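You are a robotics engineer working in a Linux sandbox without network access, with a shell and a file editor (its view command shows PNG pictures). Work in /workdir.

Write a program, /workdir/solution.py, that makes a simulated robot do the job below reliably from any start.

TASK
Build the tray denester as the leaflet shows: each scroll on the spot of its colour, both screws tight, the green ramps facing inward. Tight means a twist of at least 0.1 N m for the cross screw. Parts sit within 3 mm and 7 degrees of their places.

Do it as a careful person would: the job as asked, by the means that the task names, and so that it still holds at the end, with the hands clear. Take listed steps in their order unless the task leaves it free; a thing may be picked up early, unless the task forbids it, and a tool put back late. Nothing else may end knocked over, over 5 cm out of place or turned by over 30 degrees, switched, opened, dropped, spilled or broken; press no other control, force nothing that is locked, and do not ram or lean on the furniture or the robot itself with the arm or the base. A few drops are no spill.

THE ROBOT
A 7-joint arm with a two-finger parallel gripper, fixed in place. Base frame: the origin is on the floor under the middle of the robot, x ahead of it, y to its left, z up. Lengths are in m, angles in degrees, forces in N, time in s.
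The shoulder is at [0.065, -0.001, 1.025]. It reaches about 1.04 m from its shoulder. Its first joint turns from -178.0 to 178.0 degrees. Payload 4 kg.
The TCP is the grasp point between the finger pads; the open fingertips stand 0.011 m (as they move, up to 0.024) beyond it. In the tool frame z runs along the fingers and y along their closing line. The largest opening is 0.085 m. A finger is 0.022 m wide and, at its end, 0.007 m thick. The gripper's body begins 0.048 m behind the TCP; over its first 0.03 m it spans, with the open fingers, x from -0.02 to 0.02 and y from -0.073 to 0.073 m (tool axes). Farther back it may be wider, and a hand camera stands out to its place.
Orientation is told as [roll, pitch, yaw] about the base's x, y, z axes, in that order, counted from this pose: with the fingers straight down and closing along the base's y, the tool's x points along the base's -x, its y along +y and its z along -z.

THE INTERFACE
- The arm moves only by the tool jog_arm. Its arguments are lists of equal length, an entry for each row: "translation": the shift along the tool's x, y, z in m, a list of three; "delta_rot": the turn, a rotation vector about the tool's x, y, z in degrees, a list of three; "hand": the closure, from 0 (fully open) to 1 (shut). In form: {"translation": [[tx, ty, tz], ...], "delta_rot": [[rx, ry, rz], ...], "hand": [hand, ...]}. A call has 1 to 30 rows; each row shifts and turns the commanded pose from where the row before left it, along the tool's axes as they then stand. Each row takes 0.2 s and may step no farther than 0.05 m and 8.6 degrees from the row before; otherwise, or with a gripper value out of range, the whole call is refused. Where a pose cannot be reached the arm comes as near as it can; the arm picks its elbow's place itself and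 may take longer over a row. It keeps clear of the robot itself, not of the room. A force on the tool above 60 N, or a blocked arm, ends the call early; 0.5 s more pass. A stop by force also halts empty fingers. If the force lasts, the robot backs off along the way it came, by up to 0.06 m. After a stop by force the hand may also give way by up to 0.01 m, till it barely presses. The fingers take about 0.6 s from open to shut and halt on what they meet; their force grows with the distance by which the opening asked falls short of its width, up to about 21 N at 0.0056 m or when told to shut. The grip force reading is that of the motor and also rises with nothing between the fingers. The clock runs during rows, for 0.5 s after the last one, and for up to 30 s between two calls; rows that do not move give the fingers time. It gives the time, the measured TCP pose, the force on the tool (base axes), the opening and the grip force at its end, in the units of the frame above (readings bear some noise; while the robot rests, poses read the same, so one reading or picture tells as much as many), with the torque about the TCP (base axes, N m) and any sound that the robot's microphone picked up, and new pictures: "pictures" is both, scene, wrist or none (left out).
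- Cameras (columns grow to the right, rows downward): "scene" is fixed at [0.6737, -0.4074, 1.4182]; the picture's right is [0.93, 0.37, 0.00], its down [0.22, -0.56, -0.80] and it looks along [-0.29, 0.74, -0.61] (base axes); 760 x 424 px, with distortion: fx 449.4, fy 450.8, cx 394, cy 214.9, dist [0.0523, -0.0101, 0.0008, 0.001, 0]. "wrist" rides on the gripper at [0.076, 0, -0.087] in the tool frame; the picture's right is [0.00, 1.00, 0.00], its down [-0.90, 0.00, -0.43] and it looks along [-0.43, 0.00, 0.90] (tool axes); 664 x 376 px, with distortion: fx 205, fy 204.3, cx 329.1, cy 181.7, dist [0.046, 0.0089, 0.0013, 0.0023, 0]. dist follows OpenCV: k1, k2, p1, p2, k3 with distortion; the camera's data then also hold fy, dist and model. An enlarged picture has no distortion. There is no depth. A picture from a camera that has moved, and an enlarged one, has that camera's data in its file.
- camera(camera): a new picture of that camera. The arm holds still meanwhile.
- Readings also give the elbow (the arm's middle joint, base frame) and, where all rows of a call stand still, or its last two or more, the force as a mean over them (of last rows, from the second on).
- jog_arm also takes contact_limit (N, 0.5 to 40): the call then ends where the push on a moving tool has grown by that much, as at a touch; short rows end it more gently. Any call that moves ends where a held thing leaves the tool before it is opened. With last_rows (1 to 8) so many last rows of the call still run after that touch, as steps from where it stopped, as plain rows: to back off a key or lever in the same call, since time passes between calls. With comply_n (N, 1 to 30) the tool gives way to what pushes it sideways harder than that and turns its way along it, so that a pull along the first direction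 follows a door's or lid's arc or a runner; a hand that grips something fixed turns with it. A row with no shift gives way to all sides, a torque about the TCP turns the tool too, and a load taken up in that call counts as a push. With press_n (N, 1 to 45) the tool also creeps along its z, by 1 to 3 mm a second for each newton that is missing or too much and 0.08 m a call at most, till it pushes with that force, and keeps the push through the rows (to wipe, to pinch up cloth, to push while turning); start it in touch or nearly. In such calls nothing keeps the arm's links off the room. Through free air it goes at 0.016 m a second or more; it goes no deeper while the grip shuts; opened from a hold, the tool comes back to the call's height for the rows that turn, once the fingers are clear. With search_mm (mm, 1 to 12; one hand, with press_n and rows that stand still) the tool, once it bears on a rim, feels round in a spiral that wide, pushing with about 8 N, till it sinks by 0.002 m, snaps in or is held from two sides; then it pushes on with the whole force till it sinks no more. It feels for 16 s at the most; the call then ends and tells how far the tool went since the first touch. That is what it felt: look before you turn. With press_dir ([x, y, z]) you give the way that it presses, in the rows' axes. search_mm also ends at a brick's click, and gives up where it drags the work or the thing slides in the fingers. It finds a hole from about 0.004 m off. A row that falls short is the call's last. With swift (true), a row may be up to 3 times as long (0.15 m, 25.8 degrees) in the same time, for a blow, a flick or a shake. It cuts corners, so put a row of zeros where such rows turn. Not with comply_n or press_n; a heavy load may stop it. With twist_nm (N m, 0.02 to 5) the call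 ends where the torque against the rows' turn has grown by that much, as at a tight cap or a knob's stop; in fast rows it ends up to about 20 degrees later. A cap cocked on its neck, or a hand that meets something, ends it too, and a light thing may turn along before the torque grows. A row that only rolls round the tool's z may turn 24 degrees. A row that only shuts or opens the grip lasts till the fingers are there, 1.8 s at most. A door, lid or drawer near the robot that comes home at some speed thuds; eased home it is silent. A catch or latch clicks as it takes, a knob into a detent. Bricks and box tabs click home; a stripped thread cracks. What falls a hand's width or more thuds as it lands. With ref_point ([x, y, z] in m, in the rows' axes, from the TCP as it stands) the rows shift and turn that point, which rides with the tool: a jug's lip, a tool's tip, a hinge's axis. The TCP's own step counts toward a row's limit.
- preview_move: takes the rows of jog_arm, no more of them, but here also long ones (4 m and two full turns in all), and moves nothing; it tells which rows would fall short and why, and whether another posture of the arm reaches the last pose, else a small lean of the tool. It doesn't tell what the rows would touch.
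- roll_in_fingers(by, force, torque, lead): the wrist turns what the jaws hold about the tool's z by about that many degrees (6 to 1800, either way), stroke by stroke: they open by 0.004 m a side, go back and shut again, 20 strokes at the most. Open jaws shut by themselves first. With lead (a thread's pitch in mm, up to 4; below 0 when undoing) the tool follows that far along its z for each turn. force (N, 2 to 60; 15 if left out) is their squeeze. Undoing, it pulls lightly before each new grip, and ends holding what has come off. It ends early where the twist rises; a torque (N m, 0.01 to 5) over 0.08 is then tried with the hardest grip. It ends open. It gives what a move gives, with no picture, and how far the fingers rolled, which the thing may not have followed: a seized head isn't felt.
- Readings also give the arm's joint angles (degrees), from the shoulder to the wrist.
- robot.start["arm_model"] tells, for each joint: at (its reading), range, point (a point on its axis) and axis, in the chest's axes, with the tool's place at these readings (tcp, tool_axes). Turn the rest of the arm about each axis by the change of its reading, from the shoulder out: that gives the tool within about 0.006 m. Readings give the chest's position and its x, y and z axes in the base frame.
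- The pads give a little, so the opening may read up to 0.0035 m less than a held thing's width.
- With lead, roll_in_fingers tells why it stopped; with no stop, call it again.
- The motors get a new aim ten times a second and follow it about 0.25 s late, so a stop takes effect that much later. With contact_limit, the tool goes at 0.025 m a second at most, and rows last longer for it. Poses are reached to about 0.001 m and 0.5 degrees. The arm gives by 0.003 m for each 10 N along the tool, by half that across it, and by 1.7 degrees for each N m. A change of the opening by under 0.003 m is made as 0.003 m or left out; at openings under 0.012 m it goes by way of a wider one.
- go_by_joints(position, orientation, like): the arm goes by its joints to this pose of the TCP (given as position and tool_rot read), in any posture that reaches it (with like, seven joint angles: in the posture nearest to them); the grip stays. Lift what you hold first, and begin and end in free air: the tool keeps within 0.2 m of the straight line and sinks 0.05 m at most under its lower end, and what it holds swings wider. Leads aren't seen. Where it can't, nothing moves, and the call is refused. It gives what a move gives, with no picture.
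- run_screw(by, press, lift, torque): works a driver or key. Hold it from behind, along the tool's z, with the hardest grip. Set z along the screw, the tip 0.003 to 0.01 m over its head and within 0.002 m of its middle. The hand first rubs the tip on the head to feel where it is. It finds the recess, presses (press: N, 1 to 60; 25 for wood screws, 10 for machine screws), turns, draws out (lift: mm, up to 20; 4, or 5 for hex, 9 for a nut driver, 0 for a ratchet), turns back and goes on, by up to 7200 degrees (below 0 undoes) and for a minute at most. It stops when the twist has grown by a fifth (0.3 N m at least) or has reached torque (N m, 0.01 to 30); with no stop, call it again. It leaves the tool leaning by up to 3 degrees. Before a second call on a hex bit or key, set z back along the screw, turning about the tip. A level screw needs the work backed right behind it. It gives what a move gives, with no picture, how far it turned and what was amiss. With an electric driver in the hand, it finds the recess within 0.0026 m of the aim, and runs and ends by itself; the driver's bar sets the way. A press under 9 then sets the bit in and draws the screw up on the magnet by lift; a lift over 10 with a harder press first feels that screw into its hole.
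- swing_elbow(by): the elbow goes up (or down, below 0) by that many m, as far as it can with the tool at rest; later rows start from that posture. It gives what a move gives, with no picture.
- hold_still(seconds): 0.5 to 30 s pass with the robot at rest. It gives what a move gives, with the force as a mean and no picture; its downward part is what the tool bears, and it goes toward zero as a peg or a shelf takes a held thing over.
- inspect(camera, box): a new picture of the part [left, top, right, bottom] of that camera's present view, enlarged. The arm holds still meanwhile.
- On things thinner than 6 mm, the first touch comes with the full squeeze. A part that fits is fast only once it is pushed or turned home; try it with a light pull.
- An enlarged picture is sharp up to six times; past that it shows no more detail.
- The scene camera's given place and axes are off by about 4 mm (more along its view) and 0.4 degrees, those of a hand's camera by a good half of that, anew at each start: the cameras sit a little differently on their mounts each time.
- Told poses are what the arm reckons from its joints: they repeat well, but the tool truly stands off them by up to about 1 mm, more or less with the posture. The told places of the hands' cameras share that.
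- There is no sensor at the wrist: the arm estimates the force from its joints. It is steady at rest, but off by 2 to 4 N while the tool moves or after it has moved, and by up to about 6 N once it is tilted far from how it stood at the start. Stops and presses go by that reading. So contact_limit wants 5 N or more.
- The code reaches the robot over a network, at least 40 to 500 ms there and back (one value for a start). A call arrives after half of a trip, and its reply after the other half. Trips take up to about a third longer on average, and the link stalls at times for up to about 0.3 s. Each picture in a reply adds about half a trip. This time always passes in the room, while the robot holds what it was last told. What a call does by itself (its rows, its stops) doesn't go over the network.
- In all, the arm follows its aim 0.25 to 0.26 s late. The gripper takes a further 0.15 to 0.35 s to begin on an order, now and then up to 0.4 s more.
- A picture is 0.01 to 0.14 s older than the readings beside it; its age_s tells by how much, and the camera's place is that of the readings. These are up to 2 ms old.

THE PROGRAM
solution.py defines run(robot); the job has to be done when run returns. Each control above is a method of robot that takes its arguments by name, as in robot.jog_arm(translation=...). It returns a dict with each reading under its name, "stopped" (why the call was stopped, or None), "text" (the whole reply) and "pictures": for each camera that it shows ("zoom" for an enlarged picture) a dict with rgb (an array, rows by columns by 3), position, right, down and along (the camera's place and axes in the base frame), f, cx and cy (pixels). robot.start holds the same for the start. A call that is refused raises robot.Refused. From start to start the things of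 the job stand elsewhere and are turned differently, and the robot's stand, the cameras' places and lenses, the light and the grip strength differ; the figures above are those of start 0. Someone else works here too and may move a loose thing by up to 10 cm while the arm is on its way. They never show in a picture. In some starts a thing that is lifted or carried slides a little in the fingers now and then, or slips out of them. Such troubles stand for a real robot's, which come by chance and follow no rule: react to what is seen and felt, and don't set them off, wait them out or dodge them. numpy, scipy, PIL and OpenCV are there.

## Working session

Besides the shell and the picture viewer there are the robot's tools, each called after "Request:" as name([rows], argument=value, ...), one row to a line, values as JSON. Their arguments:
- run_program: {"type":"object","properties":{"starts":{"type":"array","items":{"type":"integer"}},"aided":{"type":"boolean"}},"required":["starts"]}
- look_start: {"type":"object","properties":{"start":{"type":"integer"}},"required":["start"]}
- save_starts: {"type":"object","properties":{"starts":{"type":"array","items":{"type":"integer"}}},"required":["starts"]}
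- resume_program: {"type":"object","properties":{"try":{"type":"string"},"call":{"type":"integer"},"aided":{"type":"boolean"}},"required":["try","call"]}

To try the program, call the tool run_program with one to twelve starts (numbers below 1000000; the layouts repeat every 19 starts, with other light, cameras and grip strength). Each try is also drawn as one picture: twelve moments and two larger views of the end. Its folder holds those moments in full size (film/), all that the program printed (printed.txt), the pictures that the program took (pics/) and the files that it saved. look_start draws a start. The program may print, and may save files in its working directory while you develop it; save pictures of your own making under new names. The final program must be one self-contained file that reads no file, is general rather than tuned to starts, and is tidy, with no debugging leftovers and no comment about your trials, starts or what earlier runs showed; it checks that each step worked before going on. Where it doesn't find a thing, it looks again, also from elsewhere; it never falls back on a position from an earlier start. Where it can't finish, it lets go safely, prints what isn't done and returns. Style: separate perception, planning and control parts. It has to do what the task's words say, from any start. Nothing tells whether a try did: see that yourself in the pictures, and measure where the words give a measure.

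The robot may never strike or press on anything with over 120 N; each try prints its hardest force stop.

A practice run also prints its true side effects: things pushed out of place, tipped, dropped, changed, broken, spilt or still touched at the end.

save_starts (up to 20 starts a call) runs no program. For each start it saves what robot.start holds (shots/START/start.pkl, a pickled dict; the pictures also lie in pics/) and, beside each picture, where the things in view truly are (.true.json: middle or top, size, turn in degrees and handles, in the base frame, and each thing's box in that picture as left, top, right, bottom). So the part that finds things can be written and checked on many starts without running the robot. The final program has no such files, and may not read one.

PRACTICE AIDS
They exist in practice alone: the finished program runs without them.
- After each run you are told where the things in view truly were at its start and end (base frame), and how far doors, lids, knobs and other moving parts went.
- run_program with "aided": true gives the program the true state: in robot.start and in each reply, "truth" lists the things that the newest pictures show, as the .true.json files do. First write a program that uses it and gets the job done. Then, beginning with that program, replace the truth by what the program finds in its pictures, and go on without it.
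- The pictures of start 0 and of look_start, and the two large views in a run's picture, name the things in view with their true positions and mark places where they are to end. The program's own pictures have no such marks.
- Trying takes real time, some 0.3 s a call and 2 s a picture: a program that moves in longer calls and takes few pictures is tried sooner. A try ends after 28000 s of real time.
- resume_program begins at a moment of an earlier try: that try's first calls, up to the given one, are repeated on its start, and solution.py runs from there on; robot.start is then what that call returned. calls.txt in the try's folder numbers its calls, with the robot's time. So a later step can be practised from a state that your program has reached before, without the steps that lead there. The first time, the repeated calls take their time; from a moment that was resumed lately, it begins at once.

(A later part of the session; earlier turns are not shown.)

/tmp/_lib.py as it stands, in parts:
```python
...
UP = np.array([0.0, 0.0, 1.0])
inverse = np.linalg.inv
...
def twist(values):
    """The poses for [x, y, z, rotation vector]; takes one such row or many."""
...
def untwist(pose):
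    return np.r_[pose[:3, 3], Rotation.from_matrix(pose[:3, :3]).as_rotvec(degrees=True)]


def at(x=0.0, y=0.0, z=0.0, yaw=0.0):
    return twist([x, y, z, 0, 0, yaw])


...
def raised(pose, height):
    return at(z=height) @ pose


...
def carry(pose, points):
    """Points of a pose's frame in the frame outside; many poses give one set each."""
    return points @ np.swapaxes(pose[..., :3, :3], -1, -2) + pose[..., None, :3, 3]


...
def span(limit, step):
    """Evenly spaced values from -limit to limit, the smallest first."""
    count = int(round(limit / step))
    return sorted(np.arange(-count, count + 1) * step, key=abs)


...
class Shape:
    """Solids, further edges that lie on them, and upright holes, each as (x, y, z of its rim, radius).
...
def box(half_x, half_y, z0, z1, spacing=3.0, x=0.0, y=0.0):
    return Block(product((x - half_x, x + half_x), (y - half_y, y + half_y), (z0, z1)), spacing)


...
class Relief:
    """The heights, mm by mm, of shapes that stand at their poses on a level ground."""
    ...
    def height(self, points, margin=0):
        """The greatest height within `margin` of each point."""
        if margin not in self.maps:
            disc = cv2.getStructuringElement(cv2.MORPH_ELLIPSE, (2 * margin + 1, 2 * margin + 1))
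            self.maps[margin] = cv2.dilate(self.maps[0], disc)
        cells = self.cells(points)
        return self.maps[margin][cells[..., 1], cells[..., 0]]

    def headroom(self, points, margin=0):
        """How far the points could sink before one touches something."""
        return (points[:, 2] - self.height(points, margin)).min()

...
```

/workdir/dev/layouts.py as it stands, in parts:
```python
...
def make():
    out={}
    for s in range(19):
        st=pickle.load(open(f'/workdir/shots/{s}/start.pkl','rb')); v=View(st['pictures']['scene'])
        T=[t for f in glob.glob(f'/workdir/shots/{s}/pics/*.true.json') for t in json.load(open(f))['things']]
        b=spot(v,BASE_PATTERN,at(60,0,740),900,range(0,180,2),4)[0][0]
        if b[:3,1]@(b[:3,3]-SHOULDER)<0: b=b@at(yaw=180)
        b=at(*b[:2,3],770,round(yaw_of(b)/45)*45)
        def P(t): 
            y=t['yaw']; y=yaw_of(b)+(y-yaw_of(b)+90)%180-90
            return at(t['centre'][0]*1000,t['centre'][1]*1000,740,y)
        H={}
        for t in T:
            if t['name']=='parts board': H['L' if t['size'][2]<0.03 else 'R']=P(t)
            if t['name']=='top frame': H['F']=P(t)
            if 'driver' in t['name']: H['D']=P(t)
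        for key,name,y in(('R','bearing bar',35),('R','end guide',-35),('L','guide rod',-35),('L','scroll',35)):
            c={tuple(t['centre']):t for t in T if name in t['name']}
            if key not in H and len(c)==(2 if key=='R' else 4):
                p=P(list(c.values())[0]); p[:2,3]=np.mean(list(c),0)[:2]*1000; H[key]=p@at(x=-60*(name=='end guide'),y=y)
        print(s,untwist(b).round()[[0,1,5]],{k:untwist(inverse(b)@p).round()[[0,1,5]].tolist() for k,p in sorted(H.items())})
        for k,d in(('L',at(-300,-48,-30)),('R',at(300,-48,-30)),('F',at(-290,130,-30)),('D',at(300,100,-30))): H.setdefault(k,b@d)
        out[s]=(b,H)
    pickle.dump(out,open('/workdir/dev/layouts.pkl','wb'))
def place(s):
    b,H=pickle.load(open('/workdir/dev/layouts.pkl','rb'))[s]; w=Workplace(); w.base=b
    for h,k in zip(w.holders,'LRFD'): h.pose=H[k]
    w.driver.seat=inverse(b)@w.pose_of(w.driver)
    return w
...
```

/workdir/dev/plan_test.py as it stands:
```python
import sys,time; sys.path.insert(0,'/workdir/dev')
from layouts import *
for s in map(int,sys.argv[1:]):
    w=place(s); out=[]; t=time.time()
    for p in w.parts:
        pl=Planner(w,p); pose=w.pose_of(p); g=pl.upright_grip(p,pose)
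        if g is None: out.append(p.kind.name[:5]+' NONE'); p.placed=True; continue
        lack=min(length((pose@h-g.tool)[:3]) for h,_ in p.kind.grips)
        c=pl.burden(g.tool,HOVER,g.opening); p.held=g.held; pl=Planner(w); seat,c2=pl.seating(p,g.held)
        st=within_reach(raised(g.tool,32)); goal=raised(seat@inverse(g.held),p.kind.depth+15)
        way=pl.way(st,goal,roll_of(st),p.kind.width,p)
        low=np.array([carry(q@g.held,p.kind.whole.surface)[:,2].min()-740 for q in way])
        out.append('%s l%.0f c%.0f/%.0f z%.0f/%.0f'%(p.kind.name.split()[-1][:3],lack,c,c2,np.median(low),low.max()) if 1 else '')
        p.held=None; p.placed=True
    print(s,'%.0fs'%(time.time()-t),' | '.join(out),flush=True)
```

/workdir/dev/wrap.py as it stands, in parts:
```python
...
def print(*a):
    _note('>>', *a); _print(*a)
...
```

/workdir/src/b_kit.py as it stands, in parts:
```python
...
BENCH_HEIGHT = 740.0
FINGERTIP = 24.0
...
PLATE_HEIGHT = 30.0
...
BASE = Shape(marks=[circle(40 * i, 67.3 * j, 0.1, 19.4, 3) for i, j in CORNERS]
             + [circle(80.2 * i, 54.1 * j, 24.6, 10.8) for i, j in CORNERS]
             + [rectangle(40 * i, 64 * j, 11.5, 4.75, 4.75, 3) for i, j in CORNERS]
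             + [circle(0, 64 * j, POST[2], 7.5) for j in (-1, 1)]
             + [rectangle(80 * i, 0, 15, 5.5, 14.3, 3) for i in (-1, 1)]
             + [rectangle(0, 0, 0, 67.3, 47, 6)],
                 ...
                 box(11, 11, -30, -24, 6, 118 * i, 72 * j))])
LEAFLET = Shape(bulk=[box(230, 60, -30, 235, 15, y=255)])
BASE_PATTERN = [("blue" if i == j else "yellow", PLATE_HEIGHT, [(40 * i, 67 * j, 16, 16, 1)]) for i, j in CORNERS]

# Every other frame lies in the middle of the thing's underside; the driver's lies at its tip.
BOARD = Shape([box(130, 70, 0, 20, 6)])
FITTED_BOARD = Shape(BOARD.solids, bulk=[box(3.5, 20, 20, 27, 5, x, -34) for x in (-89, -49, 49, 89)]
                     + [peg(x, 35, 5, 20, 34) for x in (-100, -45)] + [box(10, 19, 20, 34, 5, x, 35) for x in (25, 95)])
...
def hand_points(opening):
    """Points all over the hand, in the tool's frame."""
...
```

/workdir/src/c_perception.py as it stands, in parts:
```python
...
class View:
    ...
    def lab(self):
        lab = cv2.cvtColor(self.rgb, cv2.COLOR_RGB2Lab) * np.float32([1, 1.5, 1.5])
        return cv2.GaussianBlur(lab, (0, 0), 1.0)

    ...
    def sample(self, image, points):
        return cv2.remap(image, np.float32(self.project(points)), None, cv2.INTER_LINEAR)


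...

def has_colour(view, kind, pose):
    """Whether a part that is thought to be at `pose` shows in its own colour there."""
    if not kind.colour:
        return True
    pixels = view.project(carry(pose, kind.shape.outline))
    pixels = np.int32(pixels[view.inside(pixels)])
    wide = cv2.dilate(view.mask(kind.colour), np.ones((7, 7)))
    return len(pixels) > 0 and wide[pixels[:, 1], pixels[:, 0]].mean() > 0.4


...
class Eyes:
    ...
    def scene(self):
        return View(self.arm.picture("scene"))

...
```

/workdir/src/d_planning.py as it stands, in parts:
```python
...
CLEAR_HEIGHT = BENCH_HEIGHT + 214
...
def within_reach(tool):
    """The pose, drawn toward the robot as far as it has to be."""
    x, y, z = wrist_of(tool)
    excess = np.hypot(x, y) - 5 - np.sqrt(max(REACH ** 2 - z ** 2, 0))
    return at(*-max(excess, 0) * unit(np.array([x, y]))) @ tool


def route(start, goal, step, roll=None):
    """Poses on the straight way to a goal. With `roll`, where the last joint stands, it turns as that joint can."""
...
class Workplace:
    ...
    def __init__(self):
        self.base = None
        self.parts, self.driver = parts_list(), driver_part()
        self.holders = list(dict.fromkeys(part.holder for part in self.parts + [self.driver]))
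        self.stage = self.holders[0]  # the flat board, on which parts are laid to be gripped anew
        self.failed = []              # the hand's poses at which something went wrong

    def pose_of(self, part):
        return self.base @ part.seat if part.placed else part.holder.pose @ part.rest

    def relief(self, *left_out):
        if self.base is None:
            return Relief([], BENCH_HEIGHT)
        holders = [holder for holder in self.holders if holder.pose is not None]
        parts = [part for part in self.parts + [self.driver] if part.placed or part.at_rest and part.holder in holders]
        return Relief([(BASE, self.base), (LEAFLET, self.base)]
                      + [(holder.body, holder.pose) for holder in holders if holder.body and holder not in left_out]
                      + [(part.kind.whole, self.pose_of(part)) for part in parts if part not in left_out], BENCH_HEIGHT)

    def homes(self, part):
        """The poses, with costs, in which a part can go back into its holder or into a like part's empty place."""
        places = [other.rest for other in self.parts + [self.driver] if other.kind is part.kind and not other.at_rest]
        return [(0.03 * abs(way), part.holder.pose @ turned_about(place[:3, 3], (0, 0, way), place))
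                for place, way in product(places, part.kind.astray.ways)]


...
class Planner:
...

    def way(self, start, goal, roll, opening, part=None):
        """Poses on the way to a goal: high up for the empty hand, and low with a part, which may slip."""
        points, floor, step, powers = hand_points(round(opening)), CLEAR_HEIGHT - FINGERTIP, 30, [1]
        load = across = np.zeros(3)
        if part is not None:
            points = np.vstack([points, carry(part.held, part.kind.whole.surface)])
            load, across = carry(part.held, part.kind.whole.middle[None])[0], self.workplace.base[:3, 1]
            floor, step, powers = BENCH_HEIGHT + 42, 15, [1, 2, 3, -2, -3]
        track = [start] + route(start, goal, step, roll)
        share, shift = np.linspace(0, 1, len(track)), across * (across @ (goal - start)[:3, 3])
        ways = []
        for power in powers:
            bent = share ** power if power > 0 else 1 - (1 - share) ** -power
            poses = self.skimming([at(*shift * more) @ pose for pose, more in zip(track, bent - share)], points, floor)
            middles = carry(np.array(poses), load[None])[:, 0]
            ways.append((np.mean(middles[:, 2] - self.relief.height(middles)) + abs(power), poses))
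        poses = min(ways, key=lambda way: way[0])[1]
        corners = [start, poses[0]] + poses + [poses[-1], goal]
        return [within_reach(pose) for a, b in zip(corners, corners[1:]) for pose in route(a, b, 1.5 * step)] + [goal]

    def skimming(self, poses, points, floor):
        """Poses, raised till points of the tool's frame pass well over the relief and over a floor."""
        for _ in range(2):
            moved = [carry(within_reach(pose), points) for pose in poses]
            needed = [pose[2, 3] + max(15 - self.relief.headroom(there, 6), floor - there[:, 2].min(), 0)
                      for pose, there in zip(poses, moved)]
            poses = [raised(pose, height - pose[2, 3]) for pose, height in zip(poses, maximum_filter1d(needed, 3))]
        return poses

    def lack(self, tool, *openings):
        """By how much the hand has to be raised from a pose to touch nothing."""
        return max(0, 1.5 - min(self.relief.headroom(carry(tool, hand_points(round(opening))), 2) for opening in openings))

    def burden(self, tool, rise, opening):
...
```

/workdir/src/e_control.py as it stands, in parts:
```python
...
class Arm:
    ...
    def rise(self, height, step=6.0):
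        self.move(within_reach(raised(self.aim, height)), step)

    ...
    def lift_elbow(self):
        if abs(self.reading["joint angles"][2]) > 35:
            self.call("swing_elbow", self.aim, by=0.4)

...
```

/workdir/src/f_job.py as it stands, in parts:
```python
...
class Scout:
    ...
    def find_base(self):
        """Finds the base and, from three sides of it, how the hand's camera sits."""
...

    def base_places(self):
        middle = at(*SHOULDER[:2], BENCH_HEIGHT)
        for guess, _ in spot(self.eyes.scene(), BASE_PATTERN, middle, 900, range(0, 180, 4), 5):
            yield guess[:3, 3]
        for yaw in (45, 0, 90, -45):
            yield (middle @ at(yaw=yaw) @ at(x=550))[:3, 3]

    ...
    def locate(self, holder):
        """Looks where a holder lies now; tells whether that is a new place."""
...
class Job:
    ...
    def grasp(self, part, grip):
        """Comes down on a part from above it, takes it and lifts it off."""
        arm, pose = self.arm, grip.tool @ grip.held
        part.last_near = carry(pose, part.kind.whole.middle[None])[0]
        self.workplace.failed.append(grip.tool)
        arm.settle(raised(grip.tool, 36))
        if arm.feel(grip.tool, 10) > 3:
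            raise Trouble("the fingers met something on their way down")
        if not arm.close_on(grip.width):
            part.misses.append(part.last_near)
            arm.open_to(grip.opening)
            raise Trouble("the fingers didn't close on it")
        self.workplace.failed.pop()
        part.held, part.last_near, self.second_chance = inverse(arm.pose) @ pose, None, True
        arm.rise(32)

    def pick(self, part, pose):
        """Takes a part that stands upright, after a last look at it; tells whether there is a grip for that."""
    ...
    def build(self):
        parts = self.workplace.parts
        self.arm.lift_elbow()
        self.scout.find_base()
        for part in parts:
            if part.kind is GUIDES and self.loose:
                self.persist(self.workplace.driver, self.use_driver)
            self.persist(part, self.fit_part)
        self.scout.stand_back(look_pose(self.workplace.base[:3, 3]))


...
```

View /tmp/m.png

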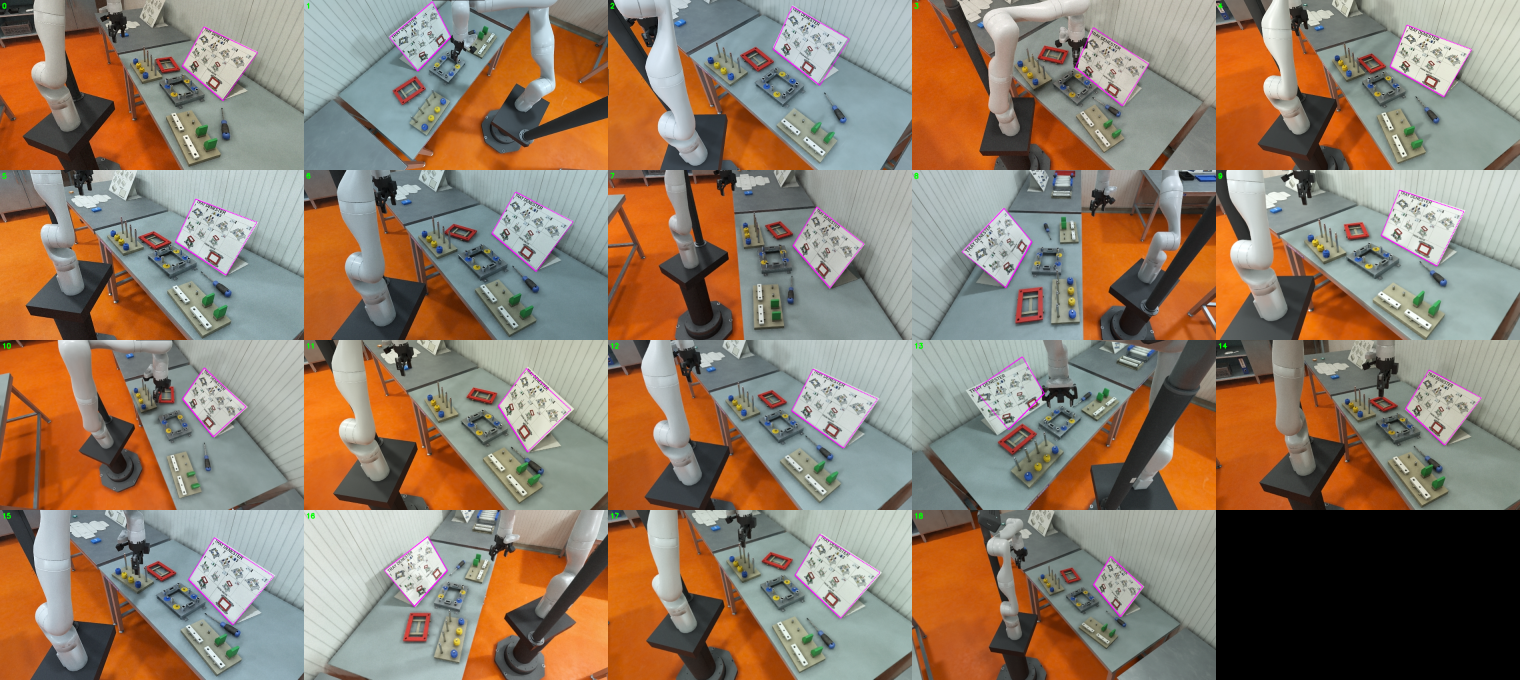

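```bash
cd /workdir; python - <<'E'
p='/workdir/src/b_kit.py'; s=open(p).read()
s=s.replace("LEAFLET = Shape(bulk=[box(230, 60, -30, 235, 15, y=255)])\n","")
s=s.replace("BOARD = Shape([box(130, 70, 0, 20, 6)])\n","""LEAFLET_SLOPE = np.array([0.0, 145.0, 260.0])  # from the middle of its foot to the middle of its top
LEAFLET = Shape(bulk=[box(222, 9, 0, 32.5 * step, 15, y=18 * step - 17) for step in range(1, 9)])
BOARD = Shape([box(130, 70, 0, 20, 6)])
""")
s=s.replace("the driver's lies at its tip.","the driver's lies at its tip\n# and the leaflet's in the middle of its foot.")
open(p,'w').write(s)
p='/workdir/src/c_perception.py'; s=open(p).read()
s=s.replace('''def has_colour(''','''def find_leaflet(views, bench):
    """The pose, behind the middle of the bench, at which a white sheet stands out best along its foot and sides."""
    trials = bench @ at(40, 190) @ twist(list(product(span(160, 8), span(96, 8), [0], [0], [0], span(30, 3))))
    foot = np.linspace(-200, 200, 30)[:, None] * (1, 0, 0)
    side = np.linspace(0.05, 0.95, 12)[:, None] * LEAFLET_SLOPE
    inside = np.vstack([foot + 0.02 * LEAFLET_SLOPE, side + (203, 0, 0), side - (203, 0, 0)])
    outside = np.vstack([foot - (0, 10, 0), side + (220, 0, 0), side - (220, 0, 0)])
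    score = 0
    for view in views:
        lighter, darker = (view.sample(view.lab[..., 0], carry(trials, points)) for points in (inside, outside))
        score = score + (np.clip(lighter - darker, -10, 15) * (darker > 20)).sum(1)
    return trials[score.argmax()]


def has_colour(''')
open(p,'w').write(s)
p='/workdir/src/d_planning.py'; s=open(p).read()
s=s.replace("        self.base = None\n        self.parts,","        self.base = self.leaflet = None\n        self.parts,")
a=s.index("        if self.base is None:\n            return Relief"); b=s.index("    def homes")
s=s[:a]+'''        holders = [holder for holder in self.holders if holder.pose is not None]
        parts = [part for part in self.parts + [self.driver] if part.placed or part.at_rest and part.holder in holders]
        return Relief([(shape, pose) for shape, pose in ((BASE, self.base), (LEAFLET, self.leaflet)) if pose is not None]
                      + [(holder.body, holder.pose) for holder in holders if holder.body and holder not in left_out]
                      + [(part.kind.whole, self.pose_of(part)) for part in parts if part not in left_out], BENCH_HEIGHT)

'''+s[b:]
a=s.index("    def way(self"); b=s.index("    def lack(")
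s=s[:a]+'''    def way(self, start, goal, roll, opening, part=None):
        """Poses on the way to a goal: high up for the empty hand, and low with a part, which may slip."""
        hand, step = hand_points(round(opening)), 30 if part is None else 15
        track = [start] + route(start, goal, step, roll)
        poses = self.skimming(track, hand, CLEAR_HEIGHT - FINGERTIP) if part is None else self.low_way(track, hand, part)
        corners = [start, poses[0]] + poses + [poses[-1], goal]
        return [within_reach(pose) for a, b in zip(corners, corners[1:]) for pose in route(a, b, 1.5 * step)] + [goal]

    def low_way(self, track, hand, part):
        """The track, bent across the bench so that the part has the least far to fall."""
        body, across = carry(part.held, part.kind.whole.surface), self.workplace.base[:3, 1]
        share, shift = np.linspace(0, 1, len(track)), across @ (track[-1] - track[0])[:3, 3]
        swerve = np.minimum(np.minimum(np.arange(len(track)), 2) / 2, 3 * (1 - share))
        level, ways = min(track[0][2, 3], track[-1][2, 3]), []
        for power, aside in product((1, 2, 4, -2, -4), (0, -16)):
            bent = share ** power if power > 0 else 1 - (1 - share) ** -power
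            poses = [at(*across * more + (level - pose[2, 3]) * UP) @ pose
                     for pose, more in zip(track, shift * (bent - share) + aside * swerve)]
            poses = self.skimming(poses, np.vstack([hand, body]), BENCH_HEIGHT + 42)
            middles = carry(np.array(poses), body.mean(0)[None])[:, 0]
            ways.append((np.mean(middles[:, 2] - self.relief.height(middles)) + 0.5 * abs(power) - 0.2 * aside, poses))
        return min(ways, key=lambda way: way[0])[1]

    def skimming(self, poses, points, floor):
        """Poses, raised till points of the tool's frame pass well over the relief and over a floor."""
        for _ in range(2):
            moved = [carry(within_reach(pose), points) for pose in poses]
            needed = [pose[2, 3] + max(15 - self.relief.headroom(there, 5), floor - there[:, 2].min(), 0)
                      for pose, there in zip(poses, moved)]
            poses = [raised(pose, height - pose[2, 3]) for pose, height in zip(poses, maximum_filter1d(needed, 3))]
        return poses

'''+s[b:]
open(p,'w').write(s)
p='/workdir/src/f_job.py'; s=open(p).read()
s=s.replace('''    def base_places(self):''','''    def get_bearings(self):
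        """Finds the base, and the leaflet from before and after the hand has gone aside to the first board."""
        workplace, first = self.workplace, self.eyes.scene()
        self.arm.lift_elbow()
        self.find_base()
        self.locate(workplace.stage)
        workplace.leaflet = find_leaflet([first, self.eyes.scene()], raised(workplace.base, -PLATE_HEIGHT))

    def base_places(self):''')
s=s.replace('''        self.arm.lift_elbow()
        self.scout.find_base()
''','''        self.scout.get_bearings()
''')
s=s.replace("        arm.rise(32)\n\n    def pick","        arm.rise(18 + part.kind.astray.hole)\n\n    def pick")
open(p,'w').write(s)
p='/workdir/dev/layouts.py'; s=open(p).read()
s=s.replace("        out[s]=(b,H)","        H['leaf']=find_leaflet([v],raised(b,-30)); print('   leaf',untwist(inverse(b)@H['leaf']).round()[[0,1,5]]); out[s]=(b,H)").replace("w.base=b\n","w.base=b; w.leaflet=H['leaf']\n").replace("('D',at(300,100,-30))","('D',at(350,20,-30,-10))")
open(p,'w').write(s)
E
python dev/layouts.py | grep leaf | tr '\n' ' '; sed -i 's/raised(g.tool,32)/raised(g.tool,18+p.kind.astray.hole)/' dev/plan_test.py; python dev/plan_test.py 0 3 9 11 16
```

```text
   leaf [-40. 166.   3.]    leaf [ 48. 174.  -3.]    leaf [-72. 206.  -9.]    leaf [ 96. 110.   0.]    leaf [ 32. 222.  12.]    leaf [ 40. 166.   0.]    leaf [  0. 230.  -6.]    leaf [ 72. 214.  15.]    leaf [ -0. 198.  -9.]    leaf [ 56. 222.  -3.]    leaf [-16. 206.   6.]    leaf [ 88. 158. -21.]    leaf [120. 174.   3.]    leaf [-120.  230.   -3.]    leaf [ 32. 174.  -6.]    leaf [ 88. 150. -12.]    leaf [ 56. 174.  -9.]    leaf [104. 182.  -3.]    leaf [104. 174.  -9.] 0 2s scr l0 c3/6 z61/71 | scr l0 c3/4 z56/70 | scr l0 c3/6 z42/80 | scr l0 c3/4 z45/62 | bar l0 c2/3 z79/95 | bar l0 c13/3 z53/96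 | scr l0 c0/0 z80/93 | scr l0 c1/0 z70/93 | gui l0 c3/3 z52/60 | gui l0 c4/3 z52/60 | rod l0 c1/0 z75/99 | rod l0 c1/0 z42/70 | rod l0 c1/0 z70/99 | rod l0 c1/0 z42/70 | fra l0 c2/3 z186/186
3 2s scr l0 c9/9 z56/80 | scr l0 c6/5 z70/78 | scr l0 c3/12 z73/90 | scr l0 c2/7 z78/119 | bar l0 c3/3 z79/95 | bar l0 c14/3 z49/96 | scr l0 c1/0 z80/93 | scr l0 c1/0 z71/93 | gui l0 c4/3 z52/60 | gui l0 c2/2 z52/60 | rod l0 c1/0 z70/99 | rod l0 c1/0 z42/70 | rod l0 c1/1 z70/99 | rod l0 c1/0 z42/70 | fra l0 c3/2 z174/186
9 2s scr l0 c6/9 z56/80 | scr l0 c4/4 z70/78 | scr l0 c2/10 z75/90 | scr l0 c2/5 z78/119 | bar l0 c1/3 z73/95 | bar l0 c13/3 z60/96 | scr l0 c0/0 z70/93 | scr l0 c0/0 z69/93 | gui l0 c1/3 z52/60 | gui l0 c1/2 z52/60 | rod l0 c1/0 z57/70 | rod l0 c1/0 z42/70 | rod l0 c1/0 z70/99 | rod l0 c1/0 z42/70 | fra l0 c1/3 z186/191
11 2s scr l0 c3/7 z51/80 | scr l0 c3/4 z65/78 | scr l0 c3/8 z61/78 | scr l0 c2/4 z62/111 | bar l0 c2/3 z77/95 | bar l0 c13/3 z53/96 | scr l0 c1/0 z70/93 | scr l0 c1/0 z53/93 | gui l0 c4/3 z52/60 | gui l0 c4/3 z52/60 | rod l0 c1/0 z57/70 | rod l0 c1/0 z42/70 | rod l0 c1/0 z70/99 | rod l0 c1/0 z42/70 | fra l0 c11/0 z155/188
16 2s scr l0 c3/4 z56/80 | scr l0 c3/4 z57/70 | scr l0 c3/4 z42/80 | scr l0 c3/3 z42/61 | bar l0 c2/3 z72/93 | bar l0 c13/3 z56/96 | scr l0 c0/0 z70/93 | scr l0 c1/0 z70/93 | gui l0 c3/3 z52/60 | gui l0 c4/3 z52/60 | rod l0 c1/0 z80/99 | rod l0 c1/0 z42/70 | rod l0 c1/0 z70/99 | rod l0 c1/0 z42/70 | fra l0 c10/0 z185/188
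```

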